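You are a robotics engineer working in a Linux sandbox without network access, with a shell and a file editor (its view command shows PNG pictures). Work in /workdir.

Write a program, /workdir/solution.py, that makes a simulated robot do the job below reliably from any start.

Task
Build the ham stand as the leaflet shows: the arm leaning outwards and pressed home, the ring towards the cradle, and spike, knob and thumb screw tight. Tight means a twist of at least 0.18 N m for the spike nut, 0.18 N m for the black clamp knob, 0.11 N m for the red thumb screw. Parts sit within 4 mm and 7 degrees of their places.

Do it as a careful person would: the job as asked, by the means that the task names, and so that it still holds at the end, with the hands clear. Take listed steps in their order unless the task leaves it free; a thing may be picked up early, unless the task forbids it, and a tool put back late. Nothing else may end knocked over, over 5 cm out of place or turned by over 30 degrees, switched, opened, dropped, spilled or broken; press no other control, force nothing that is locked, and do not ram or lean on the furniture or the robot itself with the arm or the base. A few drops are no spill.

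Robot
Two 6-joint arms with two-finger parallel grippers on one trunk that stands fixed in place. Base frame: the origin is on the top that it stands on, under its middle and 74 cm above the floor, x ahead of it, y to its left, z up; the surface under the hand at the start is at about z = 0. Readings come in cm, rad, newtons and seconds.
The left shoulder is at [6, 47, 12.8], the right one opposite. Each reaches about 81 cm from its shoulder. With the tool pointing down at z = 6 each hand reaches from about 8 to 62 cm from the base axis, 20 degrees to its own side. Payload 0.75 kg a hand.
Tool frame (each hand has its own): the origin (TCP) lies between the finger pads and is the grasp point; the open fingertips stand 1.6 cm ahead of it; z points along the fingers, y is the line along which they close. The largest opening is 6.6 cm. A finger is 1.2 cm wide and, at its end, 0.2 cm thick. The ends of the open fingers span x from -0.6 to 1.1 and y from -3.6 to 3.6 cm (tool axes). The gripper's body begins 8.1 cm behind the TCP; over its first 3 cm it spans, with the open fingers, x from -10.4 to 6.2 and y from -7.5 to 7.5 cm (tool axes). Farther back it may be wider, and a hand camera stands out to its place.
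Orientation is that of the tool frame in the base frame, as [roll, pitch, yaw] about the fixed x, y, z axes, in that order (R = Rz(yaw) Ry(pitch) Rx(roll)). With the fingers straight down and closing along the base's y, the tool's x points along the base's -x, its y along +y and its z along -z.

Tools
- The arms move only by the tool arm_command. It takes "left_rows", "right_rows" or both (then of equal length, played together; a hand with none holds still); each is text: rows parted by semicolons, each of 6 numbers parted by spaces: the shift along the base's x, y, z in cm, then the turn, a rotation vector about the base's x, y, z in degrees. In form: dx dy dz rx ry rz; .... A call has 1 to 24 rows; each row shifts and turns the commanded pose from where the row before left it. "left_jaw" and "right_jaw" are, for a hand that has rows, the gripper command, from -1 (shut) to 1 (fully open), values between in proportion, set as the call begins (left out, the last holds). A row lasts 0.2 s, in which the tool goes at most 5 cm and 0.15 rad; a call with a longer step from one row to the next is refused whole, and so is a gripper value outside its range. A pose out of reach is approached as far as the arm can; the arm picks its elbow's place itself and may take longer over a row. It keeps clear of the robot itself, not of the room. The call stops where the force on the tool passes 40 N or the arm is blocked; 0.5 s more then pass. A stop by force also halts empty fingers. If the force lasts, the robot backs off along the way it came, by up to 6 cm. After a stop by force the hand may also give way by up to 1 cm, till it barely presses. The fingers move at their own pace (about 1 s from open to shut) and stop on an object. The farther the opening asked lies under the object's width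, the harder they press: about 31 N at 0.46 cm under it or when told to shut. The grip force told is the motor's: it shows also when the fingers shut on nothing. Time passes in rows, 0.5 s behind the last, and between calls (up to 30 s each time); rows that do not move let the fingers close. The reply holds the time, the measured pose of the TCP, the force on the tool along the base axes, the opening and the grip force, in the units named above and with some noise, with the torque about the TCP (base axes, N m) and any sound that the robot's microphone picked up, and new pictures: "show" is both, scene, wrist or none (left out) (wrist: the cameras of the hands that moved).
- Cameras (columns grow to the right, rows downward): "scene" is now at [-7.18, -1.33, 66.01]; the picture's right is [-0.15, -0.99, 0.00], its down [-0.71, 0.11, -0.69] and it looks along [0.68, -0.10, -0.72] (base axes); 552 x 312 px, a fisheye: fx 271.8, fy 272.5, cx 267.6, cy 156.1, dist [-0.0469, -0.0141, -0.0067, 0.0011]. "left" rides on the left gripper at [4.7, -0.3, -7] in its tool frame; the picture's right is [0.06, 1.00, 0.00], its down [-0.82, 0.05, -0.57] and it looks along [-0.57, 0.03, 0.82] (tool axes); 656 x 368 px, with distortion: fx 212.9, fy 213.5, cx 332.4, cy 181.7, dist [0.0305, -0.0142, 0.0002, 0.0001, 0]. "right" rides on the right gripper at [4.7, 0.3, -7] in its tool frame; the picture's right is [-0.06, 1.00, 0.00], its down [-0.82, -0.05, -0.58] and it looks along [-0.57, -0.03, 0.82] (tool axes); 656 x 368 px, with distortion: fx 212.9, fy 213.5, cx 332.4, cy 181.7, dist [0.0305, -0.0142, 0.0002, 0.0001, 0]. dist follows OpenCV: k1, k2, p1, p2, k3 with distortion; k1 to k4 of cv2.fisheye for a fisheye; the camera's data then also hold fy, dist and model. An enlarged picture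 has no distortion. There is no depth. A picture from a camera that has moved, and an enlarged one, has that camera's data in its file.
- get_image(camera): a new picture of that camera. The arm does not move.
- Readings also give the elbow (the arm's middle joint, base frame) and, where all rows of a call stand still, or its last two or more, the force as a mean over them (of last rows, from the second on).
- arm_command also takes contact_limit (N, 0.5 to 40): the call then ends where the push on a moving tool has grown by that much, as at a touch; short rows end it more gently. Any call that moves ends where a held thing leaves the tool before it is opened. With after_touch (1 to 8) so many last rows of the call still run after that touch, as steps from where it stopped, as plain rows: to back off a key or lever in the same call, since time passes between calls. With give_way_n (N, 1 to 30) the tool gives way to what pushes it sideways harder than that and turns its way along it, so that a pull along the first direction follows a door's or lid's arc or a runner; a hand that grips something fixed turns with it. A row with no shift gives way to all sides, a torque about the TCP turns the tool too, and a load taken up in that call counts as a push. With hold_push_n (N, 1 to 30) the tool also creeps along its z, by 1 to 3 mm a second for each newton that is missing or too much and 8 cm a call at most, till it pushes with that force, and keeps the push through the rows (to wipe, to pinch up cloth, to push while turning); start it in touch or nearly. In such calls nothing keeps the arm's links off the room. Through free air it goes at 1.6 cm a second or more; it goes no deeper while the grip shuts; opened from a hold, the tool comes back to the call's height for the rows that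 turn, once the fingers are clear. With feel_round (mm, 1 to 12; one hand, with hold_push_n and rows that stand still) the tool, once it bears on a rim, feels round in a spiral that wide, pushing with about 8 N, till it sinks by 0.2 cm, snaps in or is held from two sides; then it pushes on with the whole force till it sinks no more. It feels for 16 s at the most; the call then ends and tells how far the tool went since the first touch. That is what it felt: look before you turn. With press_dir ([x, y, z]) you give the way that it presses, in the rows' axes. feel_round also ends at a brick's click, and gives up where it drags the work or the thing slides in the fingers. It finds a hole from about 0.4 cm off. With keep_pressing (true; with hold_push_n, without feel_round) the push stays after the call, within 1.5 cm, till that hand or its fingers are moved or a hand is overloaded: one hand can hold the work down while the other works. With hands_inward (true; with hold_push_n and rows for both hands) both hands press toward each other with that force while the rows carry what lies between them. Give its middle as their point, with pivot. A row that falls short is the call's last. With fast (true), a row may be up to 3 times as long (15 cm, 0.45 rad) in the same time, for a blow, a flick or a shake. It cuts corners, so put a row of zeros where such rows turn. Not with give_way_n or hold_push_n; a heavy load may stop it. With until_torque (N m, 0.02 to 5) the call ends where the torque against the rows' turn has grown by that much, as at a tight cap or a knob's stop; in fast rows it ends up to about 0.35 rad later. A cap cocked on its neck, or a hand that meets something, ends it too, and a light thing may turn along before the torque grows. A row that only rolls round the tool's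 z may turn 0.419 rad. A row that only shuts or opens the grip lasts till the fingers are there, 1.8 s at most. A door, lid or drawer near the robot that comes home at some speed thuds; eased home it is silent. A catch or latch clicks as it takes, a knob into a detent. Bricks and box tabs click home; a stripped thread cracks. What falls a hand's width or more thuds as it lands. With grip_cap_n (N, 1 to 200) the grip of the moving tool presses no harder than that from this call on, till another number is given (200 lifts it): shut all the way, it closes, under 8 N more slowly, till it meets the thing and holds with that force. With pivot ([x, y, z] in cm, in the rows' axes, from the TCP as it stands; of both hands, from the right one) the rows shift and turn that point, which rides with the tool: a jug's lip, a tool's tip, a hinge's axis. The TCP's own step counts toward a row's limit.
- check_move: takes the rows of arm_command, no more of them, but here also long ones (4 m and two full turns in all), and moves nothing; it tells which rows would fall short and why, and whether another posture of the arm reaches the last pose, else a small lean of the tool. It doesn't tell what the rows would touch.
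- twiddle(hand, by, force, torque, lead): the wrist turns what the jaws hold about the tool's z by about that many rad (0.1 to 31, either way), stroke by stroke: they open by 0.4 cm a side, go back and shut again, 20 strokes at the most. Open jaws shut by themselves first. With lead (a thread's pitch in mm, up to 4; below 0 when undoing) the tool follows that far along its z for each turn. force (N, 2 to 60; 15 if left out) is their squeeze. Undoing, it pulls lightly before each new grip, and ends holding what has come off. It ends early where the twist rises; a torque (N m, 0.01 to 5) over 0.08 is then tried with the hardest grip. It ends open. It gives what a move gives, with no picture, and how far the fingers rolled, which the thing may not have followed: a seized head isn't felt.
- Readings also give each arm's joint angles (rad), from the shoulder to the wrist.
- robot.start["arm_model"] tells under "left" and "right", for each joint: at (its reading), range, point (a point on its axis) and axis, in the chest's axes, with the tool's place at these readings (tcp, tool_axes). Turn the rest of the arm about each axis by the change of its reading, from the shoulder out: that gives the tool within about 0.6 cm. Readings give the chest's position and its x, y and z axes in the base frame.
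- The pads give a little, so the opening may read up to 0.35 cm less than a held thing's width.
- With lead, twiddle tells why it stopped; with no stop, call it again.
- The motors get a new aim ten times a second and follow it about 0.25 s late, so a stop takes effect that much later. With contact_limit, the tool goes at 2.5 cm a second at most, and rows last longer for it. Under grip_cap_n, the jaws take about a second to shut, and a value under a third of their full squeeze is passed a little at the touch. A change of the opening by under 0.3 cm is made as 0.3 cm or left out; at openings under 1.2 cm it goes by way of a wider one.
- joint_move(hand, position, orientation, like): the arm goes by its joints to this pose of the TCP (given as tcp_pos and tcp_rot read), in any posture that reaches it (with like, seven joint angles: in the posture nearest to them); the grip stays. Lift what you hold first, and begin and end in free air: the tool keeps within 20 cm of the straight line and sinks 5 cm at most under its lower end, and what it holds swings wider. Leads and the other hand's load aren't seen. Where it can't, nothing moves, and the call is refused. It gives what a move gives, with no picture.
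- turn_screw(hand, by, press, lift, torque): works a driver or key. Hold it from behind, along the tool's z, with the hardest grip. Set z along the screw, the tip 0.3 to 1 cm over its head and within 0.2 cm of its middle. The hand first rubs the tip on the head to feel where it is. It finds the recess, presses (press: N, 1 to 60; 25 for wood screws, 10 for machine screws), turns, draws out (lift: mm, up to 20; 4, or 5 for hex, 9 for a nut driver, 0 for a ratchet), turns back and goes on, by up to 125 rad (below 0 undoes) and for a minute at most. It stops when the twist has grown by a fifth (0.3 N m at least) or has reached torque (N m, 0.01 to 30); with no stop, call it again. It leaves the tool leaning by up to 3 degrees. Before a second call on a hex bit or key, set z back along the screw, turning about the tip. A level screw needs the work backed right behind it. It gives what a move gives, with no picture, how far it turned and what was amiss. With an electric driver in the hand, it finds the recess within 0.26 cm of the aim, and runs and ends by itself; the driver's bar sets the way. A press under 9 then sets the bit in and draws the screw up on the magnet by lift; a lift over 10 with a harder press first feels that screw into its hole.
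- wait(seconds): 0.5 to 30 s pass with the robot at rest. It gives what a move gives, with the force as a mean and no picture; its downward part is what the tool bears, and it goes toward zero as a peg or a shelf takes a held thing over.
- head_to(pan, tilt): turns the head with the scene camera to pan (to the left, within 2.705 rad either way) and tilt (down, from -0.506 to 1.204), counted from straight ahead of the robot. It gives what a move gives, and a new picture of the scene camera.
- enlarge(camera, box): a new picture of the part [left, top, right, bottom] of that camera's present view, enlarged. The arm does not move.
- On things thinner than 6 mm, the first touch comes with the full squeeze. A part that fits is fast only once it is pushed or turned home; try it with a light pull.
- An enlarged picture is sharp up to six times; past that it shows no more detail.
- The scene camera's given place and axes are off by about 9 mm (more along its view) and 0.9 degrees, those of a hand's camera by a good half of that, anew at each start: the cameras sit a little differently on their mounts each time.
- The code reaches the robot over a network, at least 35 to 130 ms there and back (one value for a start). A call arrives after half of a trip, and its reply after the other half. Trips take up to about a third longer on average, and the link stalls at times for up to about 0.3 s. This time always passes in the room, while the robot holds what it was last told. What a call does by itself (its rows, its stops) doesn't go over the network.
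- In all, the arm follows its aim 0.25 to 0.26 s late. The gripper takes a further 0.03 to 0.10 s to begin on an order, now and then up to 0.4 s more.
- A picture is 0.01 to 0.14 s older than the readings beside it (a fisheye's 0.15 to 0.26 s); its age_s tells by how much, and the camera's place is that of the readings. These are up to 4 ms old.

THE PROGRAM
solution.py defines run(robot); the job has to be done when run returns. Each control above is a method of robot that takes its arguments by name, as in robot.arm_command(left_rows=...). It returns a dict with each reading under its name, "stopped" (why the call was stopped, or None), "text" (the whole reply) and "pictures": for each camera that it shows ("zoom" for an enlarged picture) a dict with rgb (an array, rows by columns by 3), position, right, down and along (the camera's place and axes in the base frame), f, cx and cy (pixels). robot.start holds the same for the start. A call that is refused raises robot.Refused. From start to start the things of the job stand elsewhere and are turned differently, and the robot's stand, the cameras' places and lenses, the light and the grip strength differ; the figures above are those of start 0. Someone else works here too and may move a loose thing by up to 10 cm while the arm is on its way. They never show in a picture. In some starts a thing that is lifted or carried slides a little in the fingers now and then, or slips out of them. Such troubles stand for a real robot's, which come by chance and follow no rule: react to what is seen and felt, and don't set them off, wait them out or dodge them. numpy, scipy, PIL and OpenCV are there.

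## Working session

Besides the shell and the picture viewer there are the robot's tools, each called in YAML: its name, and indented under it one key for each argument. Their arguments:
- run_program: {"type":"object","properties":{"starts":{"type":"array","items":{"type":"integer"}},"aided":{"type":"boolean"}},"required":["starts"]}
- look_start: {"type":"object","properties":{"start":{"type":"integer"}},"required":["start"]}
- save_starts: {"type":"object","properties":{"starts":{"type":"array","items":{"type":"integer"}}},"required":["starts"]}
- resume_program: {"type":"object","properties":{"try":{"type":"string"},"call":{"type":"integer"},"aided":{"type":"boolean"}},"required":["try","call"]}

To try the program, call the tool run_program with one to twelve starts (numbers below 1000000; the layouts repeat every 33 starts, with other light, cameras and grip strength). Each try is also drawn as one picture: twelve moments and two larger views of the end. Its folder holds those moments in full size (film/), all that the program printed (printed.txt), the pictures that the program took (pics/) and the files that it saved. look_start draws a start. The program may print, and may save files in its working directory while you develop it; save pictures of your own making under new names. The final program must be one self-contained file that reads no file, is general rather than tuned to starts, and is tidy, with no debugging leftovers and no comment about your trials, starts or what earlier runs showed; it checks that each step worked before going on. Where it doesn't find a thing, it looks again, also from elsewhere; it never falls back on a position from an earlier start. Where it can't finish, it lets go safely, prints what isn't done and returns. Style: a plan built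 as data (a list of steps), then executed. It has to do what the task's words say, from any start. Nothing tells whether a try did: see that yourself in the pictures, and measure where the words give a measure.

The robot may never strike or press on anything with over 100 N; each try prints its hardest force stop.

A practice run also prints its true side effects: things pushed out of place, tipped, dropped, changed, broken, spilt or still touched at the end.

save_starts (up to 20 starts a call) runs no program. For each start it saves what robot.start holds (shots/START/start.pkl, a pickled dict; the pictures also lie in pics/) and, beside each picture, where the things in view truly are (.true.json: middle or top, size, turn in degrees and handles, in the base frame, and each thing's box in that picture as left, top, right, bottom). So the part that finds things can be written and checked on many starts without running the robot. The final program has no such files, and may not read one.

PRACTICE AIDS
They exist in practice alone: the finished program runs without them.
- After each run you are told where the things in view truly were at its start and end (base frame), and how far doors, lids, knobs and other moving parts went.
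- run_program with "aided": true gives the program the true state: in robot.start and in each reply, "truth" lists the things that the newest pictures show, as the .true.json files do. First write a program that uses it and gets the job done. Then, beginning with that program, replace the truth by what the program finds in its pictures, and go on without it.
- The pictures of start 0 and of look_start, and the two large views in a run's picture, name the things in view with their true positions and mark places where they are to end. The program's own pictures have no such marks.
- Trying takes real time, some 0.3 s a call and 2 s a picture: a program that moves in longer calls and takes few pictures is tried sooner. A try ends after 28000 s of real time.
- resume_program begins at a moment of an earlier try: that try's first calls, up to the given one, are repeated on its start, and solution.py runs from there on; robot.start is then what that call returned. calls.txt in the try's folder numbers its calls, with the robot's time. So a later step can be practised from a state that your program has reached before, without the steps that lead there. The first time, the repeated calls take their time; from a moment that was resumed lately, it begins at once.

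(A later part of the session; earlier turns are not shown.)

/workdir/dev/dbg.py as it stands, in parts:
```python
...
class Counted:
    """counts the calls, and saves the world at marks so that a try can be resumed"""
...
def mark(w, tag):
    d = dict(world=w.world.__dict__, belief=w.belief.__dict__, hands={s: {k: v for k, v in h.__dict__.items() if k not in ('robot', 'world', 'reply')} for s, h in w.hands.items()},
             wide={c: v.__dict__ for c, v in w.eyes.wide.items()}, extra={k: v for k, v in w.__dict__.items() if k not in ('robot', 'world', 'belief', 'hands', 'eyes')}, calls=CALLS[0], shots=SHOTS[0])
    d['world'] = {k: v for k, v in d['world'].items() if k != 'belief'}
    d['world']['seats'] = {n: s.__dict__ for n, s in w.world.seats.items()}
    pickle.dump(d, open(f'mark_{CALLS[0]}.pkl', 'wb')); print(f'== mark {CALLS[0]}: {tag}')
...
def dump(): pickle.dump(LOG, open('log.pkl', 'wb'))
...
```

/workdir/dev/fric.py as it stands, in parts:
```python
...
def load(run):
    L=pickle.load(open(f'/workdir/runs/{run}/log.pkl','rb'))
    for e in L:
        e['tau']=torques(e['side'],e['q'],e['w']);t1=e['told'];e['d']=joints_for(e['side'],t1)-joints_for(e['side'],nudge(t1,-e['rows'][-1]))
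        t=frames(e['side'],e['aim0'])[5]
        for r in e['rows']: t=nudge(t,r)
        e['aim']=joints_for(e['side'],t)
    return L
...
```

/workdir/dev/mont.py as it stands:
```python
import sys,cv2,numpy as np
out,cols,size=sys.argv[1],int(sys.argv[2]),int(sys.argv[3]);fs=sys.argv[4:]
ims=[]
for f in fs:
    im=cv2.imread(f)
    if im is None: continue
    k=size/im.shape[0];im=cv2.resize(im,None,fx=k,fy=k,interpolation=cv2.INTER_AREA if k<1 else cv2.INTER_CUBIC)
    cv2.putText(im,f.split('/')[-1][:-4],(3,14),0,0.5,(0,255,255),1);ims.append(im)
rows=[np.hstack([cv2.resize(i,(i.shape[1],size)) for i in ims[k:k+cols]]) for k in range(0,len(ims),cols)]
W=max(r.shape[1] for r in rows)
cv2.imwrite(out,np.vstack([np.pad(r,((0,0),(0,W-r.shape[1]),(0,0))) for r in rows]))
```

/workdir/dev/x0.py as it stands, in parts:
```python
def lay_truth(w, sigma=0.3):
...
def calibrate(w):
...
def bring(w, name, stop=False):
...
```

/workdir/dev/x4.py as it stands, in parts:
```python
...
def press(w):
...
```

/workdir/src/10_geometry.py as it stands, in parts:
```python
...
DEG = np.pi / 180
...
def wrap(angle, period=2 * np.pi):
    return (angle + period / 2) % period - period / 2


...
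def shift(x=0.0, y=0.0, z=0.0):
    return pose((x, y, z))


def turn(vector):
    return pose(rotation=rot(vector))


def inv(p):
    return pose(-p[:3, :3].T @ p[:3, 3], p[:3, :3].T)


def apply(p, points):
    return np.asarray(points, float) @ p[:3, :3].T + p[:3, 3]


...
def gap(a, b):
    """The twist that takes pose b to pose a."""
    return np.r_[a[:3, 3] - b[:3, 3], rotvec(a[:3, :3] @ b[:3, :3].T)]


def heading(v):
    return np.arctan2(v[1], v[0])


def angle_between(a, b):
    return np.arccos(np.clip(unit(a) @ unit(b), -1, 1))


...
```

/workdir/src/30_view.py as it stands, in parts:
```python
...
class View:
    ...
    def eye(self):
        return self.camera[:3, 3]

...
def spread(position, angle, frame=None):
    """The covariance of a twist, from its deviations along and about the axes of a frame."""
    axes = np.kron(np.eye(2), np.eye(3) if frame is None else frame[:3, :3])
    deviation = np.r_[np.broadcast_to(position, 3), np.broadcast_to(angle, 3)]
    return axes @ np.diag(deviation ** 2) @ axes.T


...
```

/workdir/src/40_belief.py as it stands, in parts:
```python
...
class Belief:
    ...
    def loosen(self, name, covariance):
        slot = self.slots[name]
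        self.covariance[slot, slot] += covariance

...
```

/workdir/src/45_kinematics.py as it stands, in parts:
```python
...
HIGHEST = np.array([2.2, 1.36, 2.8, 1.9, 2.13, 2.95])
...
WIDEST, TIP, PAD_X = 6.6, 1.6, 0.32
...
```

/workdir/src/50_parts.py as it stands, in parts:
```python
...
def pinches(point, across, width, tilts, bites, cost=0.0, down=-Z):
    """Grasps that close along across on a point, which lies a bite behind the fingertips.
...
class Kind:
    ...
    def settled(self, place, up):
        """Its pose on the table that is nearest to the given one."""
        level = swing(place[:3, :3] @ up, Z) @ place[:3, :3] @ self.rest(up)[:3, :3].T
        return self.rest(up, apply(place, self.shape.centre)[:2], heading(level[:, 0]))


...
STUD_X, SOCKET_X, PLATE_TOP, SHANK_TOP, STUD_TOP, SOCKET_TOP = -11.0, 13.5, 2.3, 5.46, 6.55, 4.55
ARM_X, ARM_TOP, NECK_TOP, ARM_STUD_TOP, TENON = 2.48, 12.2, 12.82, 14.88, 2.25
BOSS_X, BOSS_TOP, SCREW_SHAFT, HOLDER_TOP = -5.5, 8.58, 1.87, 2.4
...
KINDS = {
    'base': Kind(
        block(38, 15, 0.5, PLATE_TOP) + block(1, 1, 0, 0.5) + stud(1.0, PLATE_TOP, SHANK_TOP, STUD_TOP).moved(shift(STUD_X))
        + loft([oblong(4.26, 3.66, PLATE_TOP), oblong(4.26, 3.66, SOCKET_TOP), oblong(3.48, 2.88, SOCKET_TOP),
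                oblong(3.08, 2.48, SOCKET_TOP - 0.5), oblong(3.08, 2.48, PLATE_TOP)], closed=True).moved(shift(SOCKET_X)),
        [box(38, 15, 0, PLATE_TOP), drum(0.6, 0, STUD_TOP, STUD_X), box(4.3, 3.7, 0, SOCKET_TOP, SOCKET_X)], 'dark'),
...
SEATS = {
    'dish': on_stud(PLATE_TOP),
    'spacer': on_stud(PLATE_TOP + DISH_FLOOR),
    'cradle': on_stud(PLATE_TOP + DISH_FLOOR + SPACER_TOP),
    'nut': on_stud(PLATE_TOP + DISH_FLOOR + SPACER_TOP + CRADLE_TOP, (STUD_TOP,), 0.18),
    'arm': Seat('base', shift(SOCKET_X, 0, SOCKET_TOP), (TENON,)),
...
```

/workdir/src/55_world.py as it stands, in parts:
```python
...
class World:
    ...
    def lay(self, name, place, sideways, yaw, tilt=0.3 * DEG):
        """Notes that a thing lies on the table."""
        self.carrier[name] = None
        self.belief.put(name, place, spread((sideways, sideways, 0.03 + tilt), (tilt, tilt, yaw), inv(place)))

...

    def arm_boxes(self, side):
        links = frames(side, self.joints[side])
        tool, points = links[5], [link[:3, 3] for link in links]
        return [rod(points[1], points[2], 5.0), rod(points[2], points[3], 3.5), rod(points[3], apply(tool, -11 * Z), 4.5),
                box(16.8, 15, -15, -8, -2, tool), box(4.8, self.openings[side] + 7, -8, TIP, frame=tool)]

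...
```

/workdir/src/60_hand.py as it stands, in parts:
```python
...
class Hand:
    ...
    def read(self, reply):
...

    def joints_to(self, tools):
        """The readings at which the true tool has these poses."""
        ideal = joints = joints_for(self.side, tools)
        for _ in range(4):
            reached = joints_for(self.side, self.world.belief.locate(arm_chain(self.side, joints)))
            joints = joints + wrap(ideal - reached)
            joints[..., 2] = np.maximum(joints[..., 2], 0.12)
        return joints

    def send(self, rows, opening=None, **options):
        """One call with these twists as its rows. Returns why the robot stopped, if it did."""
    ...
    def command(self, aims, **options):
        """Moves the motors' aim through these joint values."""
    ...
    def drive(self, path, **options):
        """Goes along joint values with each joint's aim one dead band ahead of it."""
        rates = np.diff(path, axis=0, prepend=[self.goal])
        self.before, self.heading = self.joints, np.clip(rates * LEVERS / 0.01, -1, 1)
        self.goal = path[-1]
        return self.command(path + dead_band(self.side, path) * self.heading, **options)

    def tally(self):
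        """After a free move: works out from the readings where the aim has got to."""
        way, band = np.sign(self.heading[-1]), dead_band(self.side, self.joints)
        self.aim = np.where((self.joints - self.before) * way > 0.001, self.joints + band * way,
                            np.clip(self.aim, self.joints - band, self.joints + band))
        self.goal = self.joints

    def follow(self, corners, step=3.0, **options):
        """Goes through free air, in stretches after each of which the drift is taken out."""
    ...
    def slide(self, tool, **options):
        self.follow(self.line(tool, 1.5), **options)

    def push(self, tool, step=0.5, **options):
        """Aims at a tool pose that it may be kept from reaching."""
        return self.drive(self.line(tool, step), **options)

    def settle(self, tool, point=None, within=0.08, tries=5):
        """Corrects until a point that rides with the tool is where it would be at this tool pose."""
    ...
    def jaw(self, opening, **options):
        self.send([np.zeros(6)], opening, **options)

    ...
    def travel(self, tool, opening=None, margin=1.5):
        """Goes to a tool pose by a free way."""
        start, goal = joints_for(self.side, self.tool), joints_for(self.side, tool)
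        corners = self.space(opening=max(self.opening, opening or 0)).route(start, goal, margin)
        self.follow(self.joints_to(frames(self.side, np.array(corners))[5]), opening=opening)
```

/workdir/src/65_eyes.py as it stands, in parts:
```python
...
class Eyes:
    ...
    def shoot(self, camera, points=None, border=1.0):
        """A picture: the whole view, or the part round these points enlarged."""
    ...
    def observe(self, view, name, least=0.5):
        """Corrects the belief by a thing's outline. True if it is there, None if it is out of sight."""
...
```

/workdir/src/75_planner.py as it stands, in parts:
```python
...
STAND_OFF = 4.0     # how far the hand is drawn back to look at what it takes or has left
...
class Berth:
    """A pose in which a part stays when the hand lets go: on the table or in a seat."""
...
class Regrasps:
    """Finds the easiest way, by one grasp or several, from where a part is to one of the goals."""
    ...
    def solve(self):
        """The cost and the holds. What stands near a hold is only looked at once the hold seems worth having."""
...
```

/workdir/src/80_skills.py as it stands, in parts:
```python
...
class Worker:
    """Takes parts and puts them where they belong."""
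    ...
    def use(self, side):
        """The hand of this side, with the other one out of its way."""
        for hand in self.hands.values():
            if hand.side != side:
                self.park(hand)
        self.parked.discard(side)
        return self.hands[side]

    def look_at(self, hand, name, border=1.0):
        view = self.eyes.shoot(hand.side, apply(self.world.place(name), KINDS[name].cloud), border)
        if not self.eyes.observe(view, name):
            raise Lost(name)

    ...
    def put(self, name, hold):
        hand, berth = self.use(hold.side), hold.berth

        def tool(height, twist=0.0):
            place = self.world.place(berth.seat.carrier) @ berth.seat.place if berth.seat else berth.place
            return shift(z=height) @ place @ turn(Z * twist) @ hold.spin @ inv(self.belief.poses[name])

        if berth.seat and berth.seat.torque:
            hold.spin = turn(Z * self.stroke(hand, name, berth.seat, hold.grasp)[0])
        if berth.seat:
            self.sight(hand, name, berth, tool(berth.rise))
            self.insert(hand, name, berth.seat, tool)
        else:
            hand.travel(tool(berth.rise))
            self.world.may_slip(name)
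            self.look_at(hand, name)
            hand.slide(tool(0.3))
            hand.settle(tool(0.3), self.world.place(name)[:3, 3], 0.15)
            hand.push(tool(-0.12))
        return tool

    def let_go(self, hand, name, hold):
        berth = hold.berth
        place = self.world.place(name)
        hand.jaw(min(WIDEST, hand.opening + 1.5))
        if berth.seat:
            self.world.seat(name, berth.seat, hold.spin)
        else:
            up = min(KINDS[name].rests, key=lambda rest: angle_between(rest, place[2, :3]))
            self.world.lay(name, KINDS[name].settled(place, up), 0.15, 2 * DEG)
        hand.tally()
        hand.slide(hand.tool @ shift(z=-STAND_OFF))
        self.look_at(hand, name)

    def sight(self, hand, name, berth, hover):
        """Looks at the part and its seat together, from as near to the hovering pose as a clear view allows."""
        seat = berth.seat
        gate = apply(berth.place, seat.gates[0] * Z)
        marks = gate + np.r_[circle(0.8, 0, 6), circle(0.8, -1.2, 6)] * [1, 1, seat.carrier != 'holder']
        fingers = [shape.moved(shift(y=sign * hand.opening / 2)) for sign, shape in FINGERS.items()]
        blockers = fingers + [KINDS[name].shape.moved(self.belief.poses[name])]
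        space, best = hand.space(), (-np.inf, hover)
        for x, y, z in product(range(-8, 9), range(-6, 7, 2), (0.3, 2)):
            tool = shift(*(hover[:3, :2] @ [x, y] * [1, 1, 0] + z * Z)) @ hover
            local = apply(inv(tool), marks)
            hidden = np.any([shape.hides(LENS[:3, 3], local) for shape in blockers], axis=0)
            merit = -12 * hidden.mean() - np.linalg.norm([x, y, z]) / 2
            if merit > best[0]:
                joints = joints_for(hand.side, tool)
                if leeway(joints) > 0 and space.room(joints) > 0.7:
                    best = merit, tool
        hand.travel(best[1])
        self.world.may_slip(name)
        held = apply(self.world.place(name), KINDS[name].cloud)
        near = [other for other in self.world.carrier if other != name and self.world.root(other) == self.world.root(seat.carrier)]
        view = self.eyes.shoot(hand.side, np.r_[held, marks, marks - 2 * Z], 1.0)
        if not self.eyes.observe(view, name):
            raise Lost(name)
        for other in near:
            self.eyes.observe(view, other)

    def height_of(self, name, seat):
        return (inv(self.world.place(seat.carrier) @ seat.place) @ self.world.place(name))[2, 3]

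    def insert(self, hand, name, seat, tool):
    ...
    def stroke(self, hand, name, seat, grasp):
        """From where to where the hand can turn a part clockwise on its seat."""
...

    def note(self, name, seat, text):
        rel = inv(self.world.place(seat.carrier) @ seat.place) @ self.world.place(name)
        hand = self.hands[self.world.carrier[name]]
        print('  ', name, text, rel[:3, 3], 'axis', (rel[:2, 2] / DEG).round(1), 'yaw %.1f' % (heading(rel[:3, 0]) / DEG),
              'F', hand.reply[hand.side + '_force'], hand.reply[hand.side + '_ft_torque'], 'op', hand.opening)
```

View /workdir/runs/022_start8/film.png

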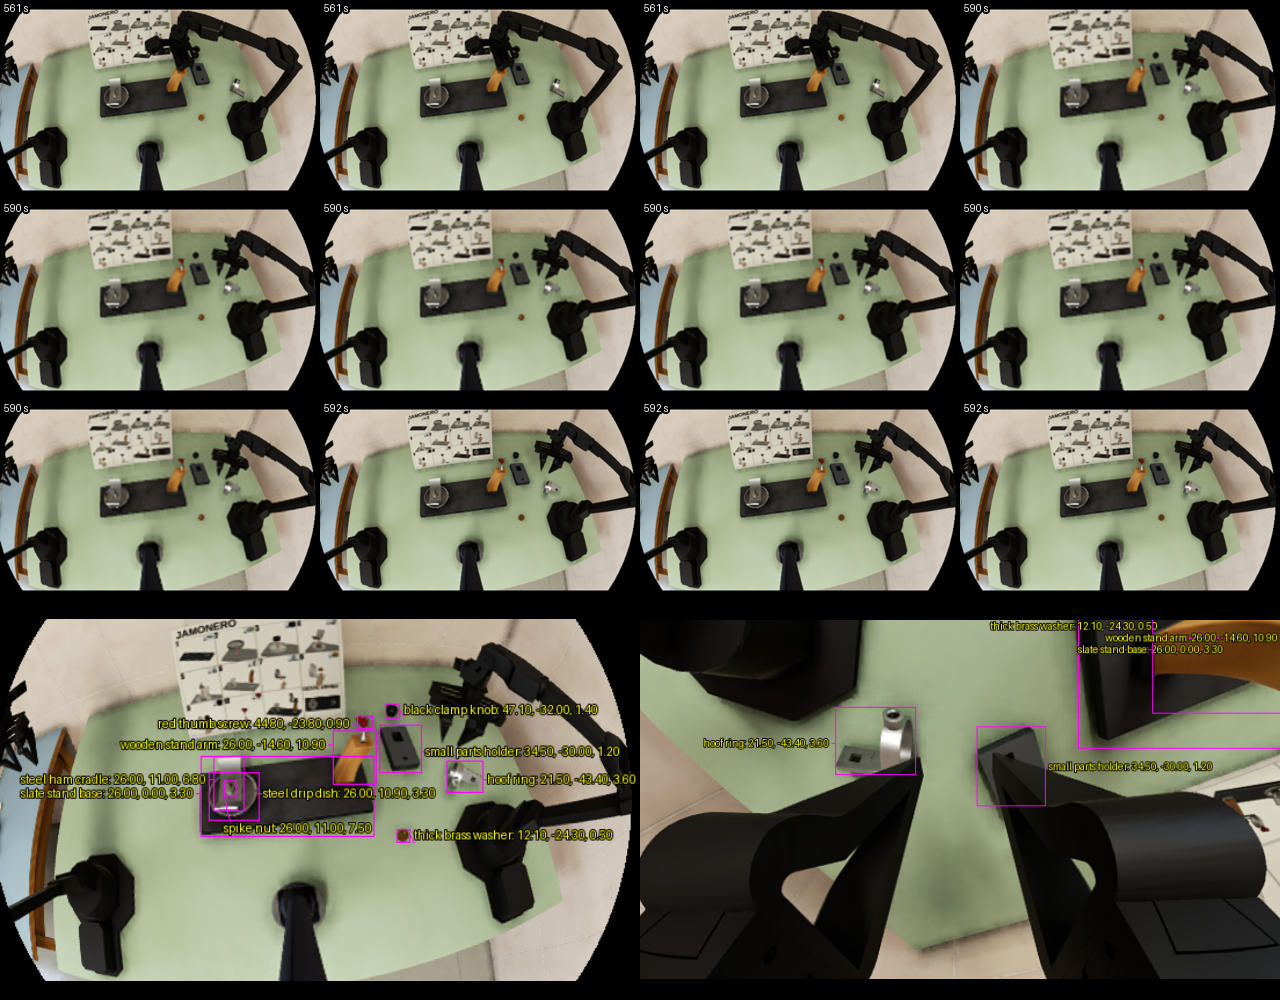

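```bash
cd /workdir
python - <<'E'
p='src/80_skills.py';s=open(p).read()
a=s.index('    def let_go(');b=s.index('    def sight(')
s=s[:a]+'''    def let_go(self, hand, name, hold):
        seat, place = hold.berth.seat, self.world.place(name)
        hand.jaw(min(WIDEST, hand.opening + 1.5))
        if seat and seat.torque:
            self.world.seat(name, seat, inv(self.world.seat_place(seat)) @ place)
        elif seat:
            self.world.seat(name, seat, hold.spin)
        else:
            up = min(KINDS[name].rests, key=lambda rest: angle_between(rest, place[2, :3]))
            self.world.lay(name, KINDS[name].settled(place, up), 0.15, 2 * DEG)
        hand.tally()
        hand.slide(hand.tool @ shift(z=-STAND_OFF))
        if seat and seat.carrier == 'arm':
            self.world.may_sag()
            view = self.eyes.shoot(hand.side, apply(self.world.place('ring'), KINDS['ring'].cloud), 2)
            for part in dict.fromkeys(('ring', name)):
                print(part, self.eyes.observe(view, part), self.world.off_seat(part) / np.repeat([1, DEG], 3))
        else:
            self.look_at(hand, name)

'''+s[b:]
s=s.replace('''        if berth.seat and berth.seat.torque:
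            hold.spin = turn(Z * self.stroke(hand, name, berth.seat, hold.grasp)[0])
        if berth.seat:
            self.sight(hand, name, berth, tool(berth.rise))
            self.insert(hand, name, berth.seat, tool)
''','''        if berth.seat and berth.seat.torque:
            first, last = self.stroke(hand, name, berth.seat, hold.grasp)
            hold.spin = turn(Z * first)
        if berth.seat:
            self.sight(hand, name, berth, tool(berth.rise))
            self.insert(hand, name, berth.seat, tool)
            if berth.seat.torque:
                height = self.height_of(name, berth.seat) - 0.4
                hand.drive(hand.joints_to(np.array([tool(height + LEAD * twist, twist)
                                                    for twist in np.linspace(0, last - first, 12)])))
                self.note(name, berth.seat, 'started %.2f' % (first - last))
''')
s=s.replace('''    def note(self''','''    def press(self, name):
        berth = Berth(self.world.place(name))
        hold = Regrasps(self.world, name, berth, [berth], [], PRESSES).solve()[1][0]
        hand = self.use(hold.side)

        def tool(height):
            return shift(z=height) @ self.world.place(name) @ hold.grasp.tool

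        hand.travel(tool(STAND_OFF), hold.grasp.opening)
        self.look_at(hand, name)
        hand.slide(tool(0.7))
        hand.settle(tool(0.7))
        hand.push(tool(-0.1))
        for force in (15, 28):
            hand.send(np.zeros((8, 6)), hold_push_n=force, press_dir=[0, 0, -1])
            print('press', hand.reply[hand.side + '_mean force'], hand.reply.get('heard'))
        hand.aim = hand.goal = hand.joints
        hand.slide(tool(STAND_OFF))
        self.world.seat(name, SEATS[name])
        self.look_at(hand, name)

    def tighten(self, name):
        seat, kind = SEATS[name], KINDS[name]
        berth = Berth(self.world.place(name), seat)
        hold = Regrasps(self.world, name, berth, [berth], []).solve()[1][0]
        hand, grasp = self.use(hold.side), hold.grasp
        first, last = self.stroke(hand, name, seat, grasp)
        opening, period = grasp.width + 0.9, 1e-3 if kind.round else 2 * np.pi / kind.turns

        def tool(twist, lift=0.0):
            height = self.height_of(name, seat) + lift
            return self.world.seat_place(seat) @ shift(z=height) @ turn(Z * twist) @ grasp.tool

        def arc(start, end, lead=0.0):
            return hand.joints_to(np.array([tool(twist, lead * (twist - start))
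                                            for twist in np.linspace(start, end, 2 + int(abs(end - start) / 0.3))[1:]]))

        def twist_now():
            yaw = heading((inv(self.world.seat_place(seat)) @ hand.tool @ inv(grasp.tool))[:3, 0])
            return (first + last) / 2 + wrap(yaw - (first + last) / 2)

        def grip_twist():
            return first - (first + 0.1 - heading(self.belief.poses[name][:3, 0])) % period + 0.1 * (not kind.round)

        hand.travel(tool(grip_twist(), STAND_OFF), opening)
        self.look_at(hand, name)
        hand.slide(tool(grip_twist(), 0.5))
        turned = 0.0
        for count in range(90):
            start = grip_twist()
            hand.settle(tool(start))
            hand.jaw(0, grip_cap_n=12)
            op = hand.opening
            stopped = hand.drive(arc(start, last, LEAD), until_torque=0.1)
            tight = (stopped or hand.twist() > 0.1) and self.draw_up(hand, seat.torque)
            angle = twist_now() - start
            print('  stroke', count, '%.2f' % angle, 'h %.2f' % self.height_of(name, seat), 'T %.2f' % hand.twist(), 'op', op, hand.opening, tight)
            hand.jaw(opening, grip_cap_n=200)
            hand.tally()
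            self.belief.poses[name] = self.belief.poses[name] @ shift(z=LEAD * angle) @ turn(Z * angle)
            self.belief.loosen(name, spread((0, 0, 0.3 * LEAD * angle), (0, 0, 0.03)))
            if tight:
                break
            hand.follow(arc(twist_now(), grip_twist()))
            turned -= angle
            if turned > 12:
                turned = 0.0
                self.belief.loosen(name, spread((0, 0, 0.1), 0))
                self.look_at(hand, name)
        hand.slide(shift(z=STAND_OFF) @ hand.tool)
        self.look_at(hand, name)
        print(name, self.world.off_seat(name) / np.repeat([1, DEG], 3))

    def draw_up(self, hand, torque):
        """Turns on in small steps with the full grip. True if the twist has reached the torque with some to spare."""
        hand.jaw(0, grip_cap_n=200)
        twists = []
        for _ in range(16):
            if hand.joints[5] > HIGHEST[5] + 0.08:
                break
            hand.command([hand.aim + 0.035 * np.eye(6)[5]])
            twists.append(hand.twist())
            if len(twists) > 1 and np.mean(twists[-2:]) > 1.5 * torque + 0.02 or len(twists) > 7 and max(twists) < 0.08:
                break
        print('   twists', np.round(twists, 2))
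        return len(twists) > 1 and np.mean(twists[-2:]) > 1.15 * torque + 0.04

    def note(self''')
s=s.replace("(inv(self.world.place(seat.carrier) @ seat.place) @ self.world.place(name))[2, 3]","(inv(self.world.seat_place(seat)) @ self.world.place(name))[2, 3]")
open(p,'w').write(s)

p='src/55_world.py';s=open(p).read()
s=s.replace('''    def arm_boxes(self''','''    def seat_place(self, seat):
        return self.place(seat.carrier) @ seat.place

    def off_seat(self, name):
        """The twist by which a part is off its seat, in the seat's frame."""
        return gap(inv(self.seats[name].place) @ self.belief.poses[name], np.eye(4))

    def may_sag(self):
        """Until the knob holds it down, the ring's weight tips it over the arm's edge, and it lifts the washer."""
        tipping = np.r_[ARM_EDGE * Z, -Y] * 12 * DEG
        self.seat('ring', SEATS['ring'], shift(-ARM_EDGE) @ turn(-Y * 16 * DEG) @ shift(ARM_EDGE),
                  spread(0.1, 1.5 * DEG) + np.outer(tipping, tipping))
        if 'washer' in self.seats:
            self.seat('washer', SEATS['washer'], shift(z=0.5), spread((0.06, 0.06, 0.6), 8 * DEG))

    def arm_boxes(self''')
open(p,'w').write(s)
p='src/50_parts.py';s=open(p).read()
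s=s.replace("ARM_X, ARM_TOP, NECK_TOP, ARM_STUD_TOP, TENON = 2.48, 12.2, 12.82, 14.88, 2.25","ARM_X, ARM_EDGE, ARM_TOP, NECK_TOP, ARM_STUD_TOP, TENON = 2.48, 1.8, 12.2, 12.82, 14.88, 2.25\nLEAD = 0.125 / (2 * np.pi)      # how far a thread advances for each rad")
s+='''PRESSES = pinches((1.75, 0, ARM_TOP), Y, 0.3, range(-40, 41, 5), (0,))      # the fingertips astride the arm's stud
'''
open(p,'w').write(s)
p='src/60_hand.py';s=open(p).read()
s=s.replace('''    def joints_to(self''','''    def twist(self):
        """The torque with which the hand turns a thing clockwise."""
        return -self.told[:3, 2] @ self.reply[self.side + '_ft_torque']

    def joints_to(self''')
open(p,'w').write(s)
E
cat > dev/x5.py <<'E'
def run(robot):
    w = Worker(Counted(robot)); lay_truth(w); calibrate(w)
    try:
        bring(w, 'arm'); w.press('arm'); mark(w, 'pressed')
        for n in ('ring', 'washer', 'knob'): bring(w, n)
        w.tighten('knob'); mark(w, 'knob tight')
        w.world.seat('ring', SEATS['ring']); w.world.seat('washer', SEATS['washer'])
        bring(w, 'screw'); w.tighten('screw')
    except Trouble as e:
        print('TROUBLE', repr(e))
    dump(); print('.' * 900)
E
dev/build.sh dev/dbg.py dev/x0.py dev/x5.py
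```

```text
1662 solution.py
```

run_program:
  starts: [8,4]

```text
start 8: the program ran to its end; ended at 409 s after 240 calls; force stops 1, the hardest at 45 N; side effects: none; picture: runs/023_start8/film.png
truly, at the start (base frame, cm): slate stand base middle [26.0, 0.0, 3.3], turned -90.0 degrees; steel drip dish middle [32.9, 30.2, 1.0], turned -88.0 degrees; black spacer middle [31.7, 44.1, 1.0], turned 86.0 degrees; steel ham cradle middle [0.5, 19.5, 2.1], turned 37.0 degrees; hoof ring middle [22.2, -48.4, 4.3], turned -127.0 degrees; thick brass washer middle [12.1, -24.3, 0.5], turned 120.0 degrees; spike nut middle [46.6, 27.5, 1.3], turned -82.0 degrees; wooden stand arm middle [39.1, -10.6, 1.7], turned 164.0 degrees; black clamp knob middle [47.1, -32.0, 1.4], turned -60.0 degrees; red thumb screw middle [44.8, -23.8, 0.9], turned -158.0 degrees; leaflet middle [56.1, 2.2, 13.3], turned -90.0 degrees; small parts holder middle [34.5, -30.0, 1.2], turned 180.0 degrees
truly, at the end (base frame, cm): slate stand base middle [26.0, 0.0, 3.3], turned -90.0 degrees; steel drip dish middle [32.9, 30.2, 1.0], turned -88.0 degrees; black spacer middle [31.7, 44.1, 1.0], turned 86.0 degrees; steel ham cradle middle [0.5, 19.5, 2.1], turned 37.0 degrees; hoof ring middle [26.0, -13.3, 21.1], turned -91.0 degrees; thick brass washer middle [25.9, -16.0, 18.1], turned 71.0 degrees; spike nut middle [46.6, 27.5, 1.3], turned -82.0 degrees; wooden stand arm middle [26.0, -14.6, 10.9], turned -90.0 degrees; black clamp knob middle [26.0, -16.0, 20.0], turned 141.0 degrees; red thumb screw middle [44.9, -23.7, 0.9], turned -158.0 degrees; small parts holder middle [34.5, -30.0, 1.2], turned 180.0 degrees; leaflet middle [56.1, 2.2, 13.3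], turned -90.0 degrees
, -0.02] op 3.24
   knob started 5.67 [-0.08 -0.02  0.54] axis [0.7 0.6] yaw -89.8 F [5.8, 9.2, 4.6] [-0.02, 0.11, 0.06] op 3.24
   #32 right ring sup 0.80 surp 0.7 d [-0.02  0.01 -0.16] [ 4.5 -0.1 -0.6]
ring True [ -0.06  -0.01   0.35  -0.05 -11.5   -0.56]
   #32 right knob sup 0.67 surp 0.8 d [ 0.03 -0.06 -0.03] [-0.2 -0.5 -0.4]
knob True [ -0.05  -0.01   0.53  -0.66   0.28 -90.11]
== mark 150: put knob
   #33 right knob sup 0.60 surp 1.0 d [-0.   -0.02  0.05] [-0.6  0.1 -0. ]
  stroke 0 -5.67 h 0.54 T 0.06 op 3.31 3.31 False
  stroke 1 -5.67 h 0.43 T 0.09 op 3.31 3.31 False
  stroke 2 -5.67 h 0.32 T 0.05 op 3.31 3.31 False
   #34 right knob sup 0.66 surp 0.7 d [ 0.01 -0.06  0.02] [-0.4 -0.5 -0.1]
  stroke 3 -5.66 h 0.22 T 0.06 op 3.28 3.28 False
   STOPPED stopped in row 11 (right hand): the torque grew by the amount asked; the commanded pose is now the measured on
   twists [0.13 0.27 0.53]
  stroke 4 -3.28 h 0.10 T 0.53 op 3.28 3.24 True
   #35 right knob sup 0.59 surp 1.5 d [ 0.09  0.07 -0.06] [ 0.5 -1.2 -0.4]
knob [  -0.06   -0.      0.01   -0.36    0.41 -137.56]
== mark 225: knob tight
screw plan r(45,-24 t32) r(48,-56 t32) r(48,-58 t53) r(h 32,-30 t50) r(h 30,-30 t 0) r(r 26,-11 t 0)
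   #36 right screw sup 0.65 surp 1.6 d [-0.03  0.   -0.18] [-0.7 -0.2 -0.5]
   #37 right screw sup 0.61 surp 2.0 d [ 0.01 -0.06 -0.  ] [ 0.2 -0.1 -0.1]
   STOPPED stopped in row 1 (right hand): the force on the tool passed its limit at 45 N (the readings are from after the
width 4.13 3.4
   #38 right screw sup 0.36 surp 3.8 d [-0.24 -0.27  0.4 ] [-8.2 -4.3 -2.1]
TROUBLE Lost('screw')
....................................................................................................................................................................................................................................................................................................................................................................................................................................................................................................................................................................................................................................................................................................................................................................................................................................................................................................................................

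start 4: the program ran to its end; ended at 121 s after 86 calls; force stops 1, the hardest at 40 N; side effects: ham arm is still touched; picture: runs/023_start4/film.png
truly, at the start (base frame, cm): slate stand base middle [36.0, -5.0, 3.3], turned -90.0 degrees; steel drip dish middle [41.0, 25.1, 1.0], turned -68.0 degrees; black spacer middle [60.3, 38.1, 1.0], turned 122.0 degrees; steel ham cradle middle [25.5, 29.4, 2.1], turned -175.0 degrees; hoof ring middle [26.3, -36.5, 4.3], turned -10.0 degrees; thick brass washer middle [58.0, -31.8, 0.5], turned 26.0 degrees; spike nut middle [54.8, 24.0, 1.3], turned 173.0 degrees; wooden stand arm middle [39.6, -53.8, 1.7], turned -111.0 degrees; black clamp knob middle [11.9, -16.9, 1.4], turned -111.0 degrees; red thumb screw middle [38.8, -43.0, 0.9], turned -158.0 degrees; small parts holder middle [44.8, -33.2, 1.2], turned -178.0 degrees; leaflet middle [59.0, -6.7, 13.3], turned -91.0 degrees
truly, at the end (base frame, cm): slate stand base middle [36.3, -5.4, 3.3], turned -89.0 degrees; steel drip dish middle [41.0, 25.1, 1.0], turned -68.0 degrees; black spacer middle [60.3, 38.1, 1.0], turned 122.0 degrees; steel ham cradle middle [25.5, 29.4, 2.1], turned -175.0 degrees; hoof ring middle [26.3, -36.5, 4.3], turned -10.0 degrees; spike nut middle [54.8, 24.0, 1.3], turned 173.0 degrees; wooden stand arm middle [36.5, -20.0, 10.9], turned -90.0 degrees; black clamp knob middle [11.9, -16.9, 1.4], turned -111.0 degrees; red thumb screw middle [38.8, -43.0, 0.9], turned -158.0 degrees; small parts holder middle [44.8, -33.2, 1.2], turned -178.0 degrees; leaflet middle [59.0, -6.7, 13.3], turned -91.0 degrees
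m sup 0.76 surp 0.6 d [-0.05 -0.01 -0.  ] [0.1 0.1 0.4]
   #15 right arm sup 0.73 surp 0.8 d [ 0.03 -0.09 -0.01] [ 0.3  0.  -0.4]
== mark 56: put arm
arm plan r(48,-57 t55) r(b 36,-19 t37)
   #16 right arm sup 0.73 surp 0.8 d [-0.01 -0.07 -0.05] [ 0.1  0.  -0.1]
   #17 right arm sup 0.74 surp 1.2 d [-0.03 -0.01  0.04] [ 0.   0.  -0.1]
   #18 right arm sup 0.67 surp 1.4 d [-0.22  0.01 -0.  ] [-0.  -0.6  1. ]
== mark 68: picked arm
arm plan r(b 36,-19 t36)
   #19 right arm sup 0.63 surp 0.7 d [ 0.   -0.   -0.04] [ 0.1 -0.1 -0.3]
   #19 right base sup 0.89 surp 1.6 d [ 0.17  0.09 -0.18] [-0.  -0.3 -0.2]
   arm over gate [0.16 0.04 2.59] axis [-0.3  0. ] yaw -0.0 F [12.3, 6.7, -2.9] [0.19, -0.2, -0.23] op 3.06
   arm through gate 1.65 [0.06 0.02 1.96] axis [0.2 0.1] yaw -0.1 F [6.4, 0.3, 8.4] [-0.37, 0.24, 0.25] op 3.06
   STOPPED stopped in row 3 (right hand): it sank and bears again, or is held from two sides; the commanded pose is now t
   arm felt [0.1  0.01 0.25] axis [0.3 0.2] yaw -0.4 F [2.8, 2.1, 3.6] [-0.18, -0.08, 0.03] op 3.06
   SOUND 82 heard: snap
   arm down [0.1  0.02 0.14] axis [0.3 0.2] yaw -0.5 F [10.1, 2.4, 15.6] [-0.55, 0.36, 0.37] op 3.06
   #20 right arm sup 0.66 surp 2.6 d [ 0.14 -0.15  0.19] [ 0.1 -0.2 -0.4]
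== mark 85: put arm
   STOPPED stopped in row 4 (right hand): the force on the tool passed its limit at 40 N (the readings are from after the
TROUBLE Trouble('the right hand was stopped: stopped in row 4 (right hand): the force on the tool passed its limit at 40 N (the readings are from after the stop); the commanded pose is now the measured one')
....................................................................................................................................................................................................................................................................................................................................................................................................................................................................................................................................................................................................................................................................................................................................................................................................................................................................................................................................
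```

```bash
cd /workdir
sed -n '/calibrated\|plan/,$p' runs/023_start8/printed.txt | cut -c1-160 | sed -n 1,62p; echo; grep -n "plan\|STOP" runs/023_start4/printed.txt | cut -c1-150; python dev/mont.py tmp/a.png 4 270 runs/023_start8/v0{23,27,28,31,32,35,37,38}.jpg runs/023_start4/v0{19,20}.jpg runs/023_start4/film/*11*
```

```text
arm plan r(40,-10 t20) r(b 26,-14 t70)
   #11 right arm sup 0.85 surp 2.4 d [0.44 0.14 0.37] [-1.1  0.9  0.6]
   #12 right arm sup 0.81 surp 1.0 d [-0.01 -0.01  0.04] [-0.1 -0.1  0.2]
   #13 right arm sup 0.84 surp 1.0 d [ 0.05 -0.05  0.03] [ 0.5 -0.5  0. ]
== mark 52: picked arm
arm plan r(b 26,-15 t70)
   #14 right arm sup 0.80 surp 3.0 d [-0.63  0.03 -0.17] [-0.5  3.7  1.5]
   arm over gate [0.02 0.01 2.65] axis [-0.1  0. ] yaw -0.0 F [2.5, 1.9, 3.4] [0.05, 0.24, 0.09] op 2.96
   arm through gate 1.65 [-0.07 -0.08  1.58] axis [ 0.1 -0. ] yaw -0.0 F [0.7, 1.1, 3.0] [0.03, 0.26, 0.12] op 2.96
   SOUND 60 heard: snap
   arm down [-0.04 -0.08  0.36] axis [0.4 0.2] yaw -0.0 F [1.3, -0.4, 12.1] [-0.07, -0.01, 0.01] op 2.96
   #15 right arm sup 0.82 surp 2.3 d [-0.22  0.05  0.33] [0.4 0.3 0.3]
== mark 63: put arm
   #16 right arm sup 0.74 surp 2.0 d [0.28 0.02 0.16] [ 0.   0.2 -0.5]
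press [1.53, 2.18, 18.95] None
press [-0.79, -1.38, 32.72] None
   #17 right arm sup 0.72 surp 1.1 d [ 0.01 -0.01  0.12] [-0.   0.3 -0.2]
== mark 74: pressed
ring plan r(24,-46 t 5) r(a 26,-11 t 5)
   #18 right ring sup 0.72 surp 0.9 d [ 0.27  0.05 -0.08] [ 0.  -0.3  0.6]
   #19 right ring sup 0.70 surp 0.8 d [ 0.   -0.01  0.05] [ 0.   0.1 -0. ]
   #20 right ring sup 0.76 surp 0.3 d [ 0.01 -0.02  0.03] [-0.  -0.   0.4]
== mark 86: picked ring
ring plan r(a 26,-11 t 5)
   #21 right ring sup 0.74 surp 0.4 d [-0.02 -0.    0.04] [ 0.  -0.1 -0.1]
   #21 right base sup 0.80 surp 0.5 d [-0.04 -0.03 -0.04] [-0.1  0.   0.1]
   #21 right arm sup 0.70 surp 1.6 d [ 0.09  0.06 -0.  ] [ 0.3 -0.   0. ]
   ring over gate [-0.03 -0.    3.13] axis [-0.1 -0.1] yaw 0.0 F [10.3, 16.7, 7.2] [-0.27, 0.06, 0.01] op 1.83
   ring through gate 2.08 [ 0.02 -0.1   2.09] axis [-0.1 -0. ] yaw -0.0 F [10.1, 15.7, 5.1] [-0.23, 0.11, -0.06] op 1.83
   ring over gate [ 0.05 -0.02  0.95] axis [ 0.1 -0.1] yaw -0.0 F [-3.2, -5.8, -4.7] [-0.04, -0.09, 0.0] op 1.83
   ring through gate 0.02 [-0.04 -0.03  0.06] axis [0.1 0.1] yaw -0.1 F [9.1, 13.8, 7.3] [-0.37, 0.12, 0.02] op 1.83
   ring down [-0.04 -0.04  0.06] axis [ 0.4 -0.1] yaw -0.1 F [8.6, 15.4, 7.3] [-0.48, 0.04, 0.0] op 1.83
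   #22 right ring sup 0.74 surp 4.3 d [-0.   -0.3   0.78] [-15.2  -0.2  -0.2]
ring True [  0.04   0.01   1.15   0.28 -31.04  -0.31]
== mark 99: put ring
washer plan r(12,-24 t 0) r(a 26,-16 t 0)
   #23 right washer sup 0.77 surp 1.7 d [-0.04 -0.05 -0.18] [ 0.7  0.3 -0.7]
   #24 right washer sup 0.72 surp 1.3 d [-0.01 -0.03  0.07] [ 0.1  0.7 -0.1]
   #25 right washer sup 0.63 surp 0.9 d [ 0.03 -0.04  0.04] [-2.6  0.2  1.3]
== mark 109: picked washer
washer plan r(a 26,-16 t 3)
   #26 right washer sup 0.72 surp 0.9 d [-0.02 -0.02 -0.01] [ 0.3  0.1 -0.4]
   #26 right base sup 0.74 surp 2.3 d [-0.01  0.   -0.28] [-0.1 -0.   0.1]
   #26 right ring sup 0.85 surp 2.1 d [-0.03 -0.14  0.17] [-0.1  0.1 -0. ]
   #26 right arm sup 0.65 surp 2.1 d [0.   0.11 0.02] [-0.2  0.  -0.1]
   washer over gate [ 0.02 -0.03  2.23] axis [ 0.1 -0. ] yaw -135.0 F [6.6, 11.6, 2.7] [-0.14, 0.23, 0.04] op 2.5
   washer through gate 1.30 [ 0.   -0.01  1.56] axis [ 0.1 -0. ] yaw -135.1 F [1.4, 3.1, 7.3] [-0.2, 0.13, -0.03] op 2.5
   washer down [-0.01  0.    0.05] axis [ 0.1 -0. ] yaw -135.2 F [1.5, 4.2, 6.9] [-0.19, 0.15, -0.02] op 2.5
   #27 right ring sup 0.78 surp 1.7 d [ 0.03 -0.11  0.31] [-6.5  0.2  0.6]
ring True [ -0.02   0.02   0.76  -0.06 -22.44   0.6 ]
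   #27 right washer sup 0.77 surp 2.3 d [-0.01  0.07  0.4 ] [-15.8   1.1  -4.6]
washer True [ -0.04  -0.     0.91  -0.93 -15.44  -4.61]
== mark 119: put washer
knob plan r(47,-32 t 0) r(a 26,-16 t 0)
   #28 right knob sup 0.61 surp 2.6 d [ 0.09  0.12 -0.15] [0.5 2.3 1.3]
   #29 right knob sup 0.60 surp 1.4 d [ 0.01 -0.03  0.02] [-0.3  0.8  0.2]
   #30 right knob sup 0.56 surp 0.6 d [-0.03 -0.02  0.07] [0.4 0.  0.1]
== mark 132: picked knob
knob plan r(a 26,-16 t 0)
   #31 right knob sup 0.60 surp 0.8 d [-0.   -0.03  0.02] [ 0.1 -0.5 -0.9]
   #31 right ring sup 0.79 surp 0.7 d [ 0.03 -0.08 -0.01] [-0.2 -0.1 -0. ]
   #31 right washer sup 0.78 surp 1.6 d [-0.03 -0.05  0.02] [ 0.1 -1.1 -0.1]

15:arm plan r(40,-53 t 0) r(48,-56 t 0) r(48,-57 t55) r(b 36,-19 t37)
20:arm plan r(48,-56 t 1) r(48,-57 t55) r(b 36,-19 t37)
24:arm plan r(48,-57 t55) r(b 36,-19 t37)
29:arm plan r(b 36,-19 t36)
34:   STOPPED stopped in row 3 (right hand): it sank and bears again, or is held from two sides; the commanded pose is now t
40:   STOPPED stopped in row 4 (right hand): the force on the tool passed its limit at 40 N (the readings are from after the
```

View /workdir/tmp/a.png

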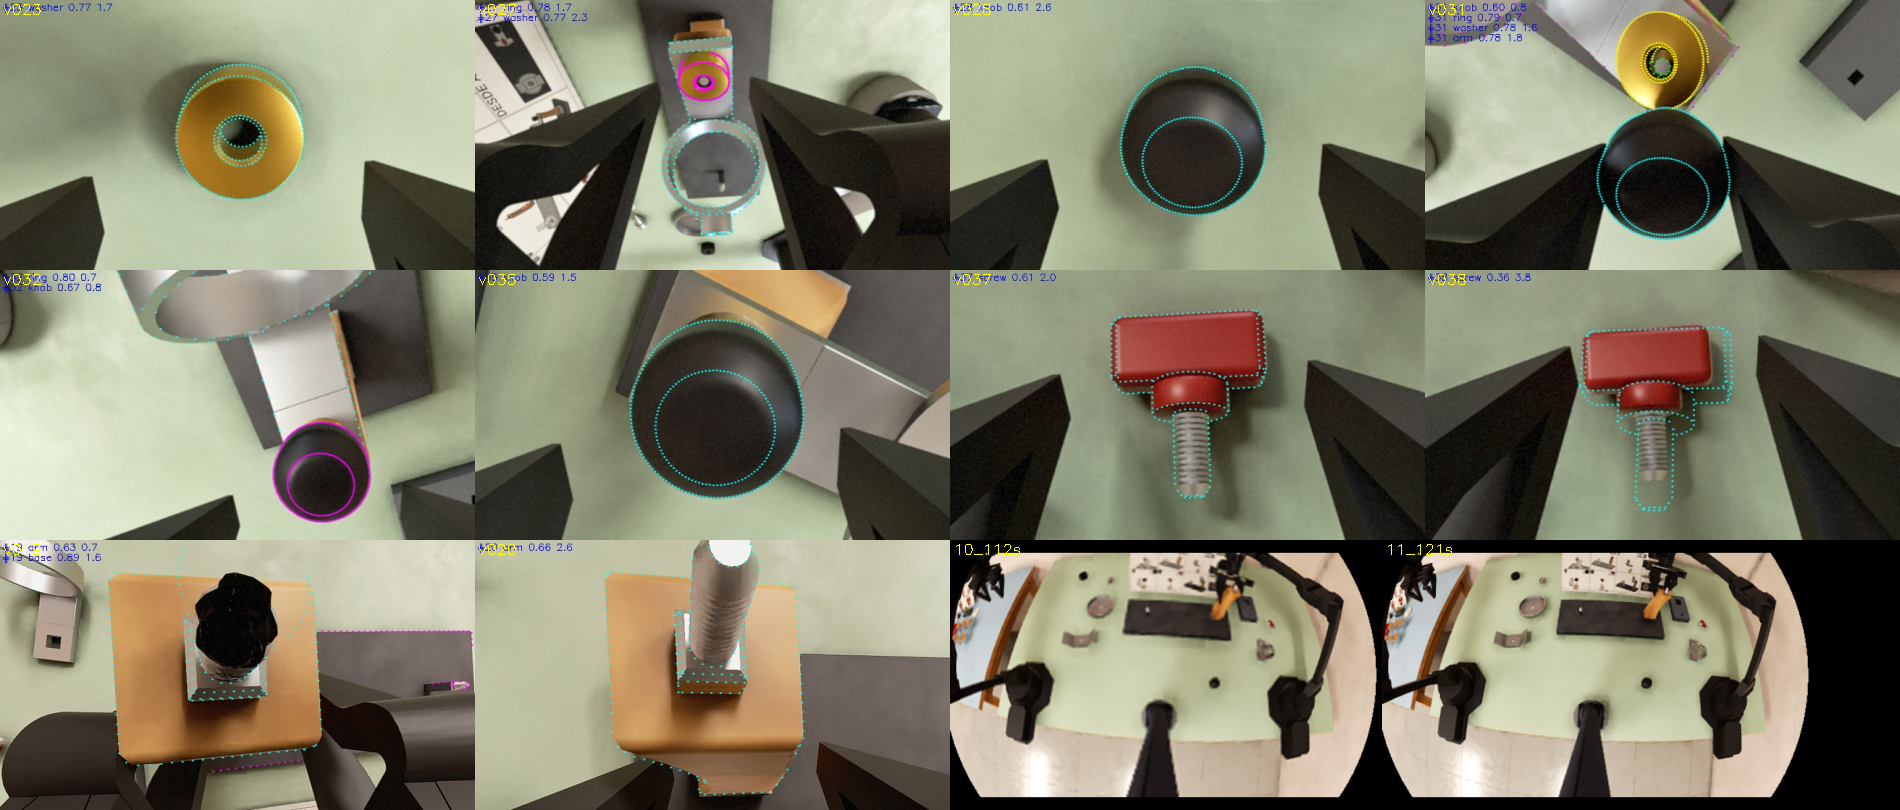

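```bash
cd /workdir && cat > dev/log.py <<'E'
exec(open('/workdir/dev/tools.py').read())
np.set_printoptions(precision=2)
L=pickle.load(open(f'runs/{sys.argv[1]}/log.pkl','rb'));a,b=map(int,sys.argv[2:4])
for e in L:
    if a<=e['n']<=b: print(e['n'],e['side'][0],len(e['rows']),'cmd',e['rows'].sum(0)[:3],'at',e['told'][:3,3],'F',e['w'][:3].round(0),'T',e['w'][3:],'op',e['op'],e['o'] or '',(e['stopped'] or '')[:40])
E
python dev/log.py 023_start8 228 240; python dev/log.py 023_start4 80 90; sed -n 62,70p runs/023_start8/printed.txt | cut -c1-200; grep -A3 "knob over" runs/023_start8/printed.txt | cut -c1-150
```

```text
228 r 3 cmd [-1.5  -0.84 -7.72] at [ 45.22 -25.53   4.77] F [3. 1. 4.] T [-0.1   0.19  0.13] op 4.84  
230 r 2 cmd [-0.33  0.95 -1.86] at [ 44.96 -24.68   2.95] F [ 2. -1.  3.] T [0.09 0.3  0.06] op 4.84  
232 r 2 cmd [-0.33  0.85 -1.53] at [ 44.72 -24.07   1.5 ] F [ 2. -2. 10.] T [-0.07  0.02  0.14] op 4.8  
233 r 1 cmd [-0.13  0.4  -0.33] at [ 44.86 -24.1    1.48] F [ 5. -4. 15.] T [-0.24  0.66  0.35] op 4.95  
234 r 1 cmd [0.27 0.48 0.  ] at [ 44.87 -24.1    1.47] F [-16. -12.  18.] T [ 0.07 -0.11 -0.31] op 4.95  
235 r 1 cmd [-0.43  0.49 -0.24] at [ 44.95 -24.09   1.49] F [-17. -14.  19.] T [ 0.04 -0.22 -0.51] op 4.84  
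236 r 1 cmd [-0.74  0.38 -0.67] at [ 44.98 -24.05   1.51] F [ -8. -14.  25.] T [-0.37  0.39  0.14] op 4.95  
237 r 1 cmd [-0.4   0.25 -0.4 ] at [ 44.98 -24.06   1.51] F [ -8. -15.  29.] T [-0.27  0.61  0.26] op 4.95  
238 r 1 cmd [0. 0. 0.] at [ 45.17 -23.83   1.52] F [3. 1. 3.] T [ 0.   -0.13 -0.15] op 4.13  stopped in row 1 (right hand): the force
239 r 2 cmd [0.84 0.46 3.06] at [ 45.37 -23.77   3.41] F [-0. -1. -8.] T [ 0.03 -0.21 -0.1 ] op 4.21  
80 r 4 cmd [ 0.07  0.34 -1.95] at [ 36.31 -19.06  13.71] F [6. 0. 8.] T [-0.37  0.24  0.25] op 3.06  
81 r 3 cmd [0. 0. 0.] at [ 36.35 -19.09  11.99] F [3. 2. 4.] T [-0.18 -0.08  0.03] op 3.06 {'hold_push_n': 6, 'feel_round': 3, 'press_dir': [0, 0, -1]} stopped in row 3 (right hand): it sank a
82 r 1 cmd [-0.2   0.05 -1.21] at [ 36.36 -19.09  11.88] F [10.  2. 16.] T [-0.55  0.36  0.37] op 3.06  
83 r 1 cmd [0. 0. 0.] at [ 36.1  -18.95  11.23] F [5. 2. 5.] T [-0.24  0.27  0.24] op 4.54  
84 r 3 cmd [ 2.58 -0.67  3.63] at [ 38.47 -19.65  14.59] F [-12.  -6.  -2.] T [ 0.05 -0.33 -0.14] op 4.54  
86 r 5 cmd [ 4.32 -8.75  6.89] at [ 39.19 -19.99  14.67] F [-7. -4. -6.] T [ 0.17 -0.35  0.13] op 3.08  stopped in row 4 (right hand): the force
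   washer down [-0.01  0.    0.05] axis [ 0.1 -0. ] yaw -135.2 F [1.5, 4.2, 6.9] [-0.19, 0.15, -0.02] op 2.5
   #27 right ring sup 0.78 surp 1.7 d [ 0.03 -0.11  0.31] [-6.5  0.2  0.6]
ring True [ -0.02   0.02   0.76  -0.06 -22.44   0.6 ]
   #27 right washer sup 0.77 surp 2.3 d [-0.01  0.07  0.4 ] [-15.8   1.1  -4.6]
washer True [ -0.04  -0.     0.91  -0.93 -15.44  -4.61]
== mark 119: put washer
knob plan r(47,-32 t 0) r(a 26,-16 t 0)
   #28 right knob sup 0.61 surp 2.6 d [ 0.09  0.12 -0.15] [0.5 2.3 1.3]
   #29 right knob sup 0.60 surp 1.4 d [ 0.01 -0.03  0.02] [-0.3  0.8  0.2]
   knob over gate [ 0.04 -0.03  1.39] axis [0.  0.2] yaw -125.4 F [-6.0, -8.7, -6.1] [0.08, -0.2, 0.03] op 3.24
   knob through gate 0.43 [-0.07 -0.    0.69] axis [ 0.3 -0.3] yaw -125.0 F [2.8, 4.8, 13.4] [-0.29, 0.23, -0.02] op 3.24
   knob started 5.67 [-0.08 -0.02  0.54] axis [0.7 0.6] yaw -89.8 F [5.8, 9.2, 4.6] [-0.02, 0.11, 0.06] op 3.24
   #32 right ring sup 0.80 surp 0.7 d [-0.02  0.01 -0.16] [ 4.5 -0.1 -0.6]
```

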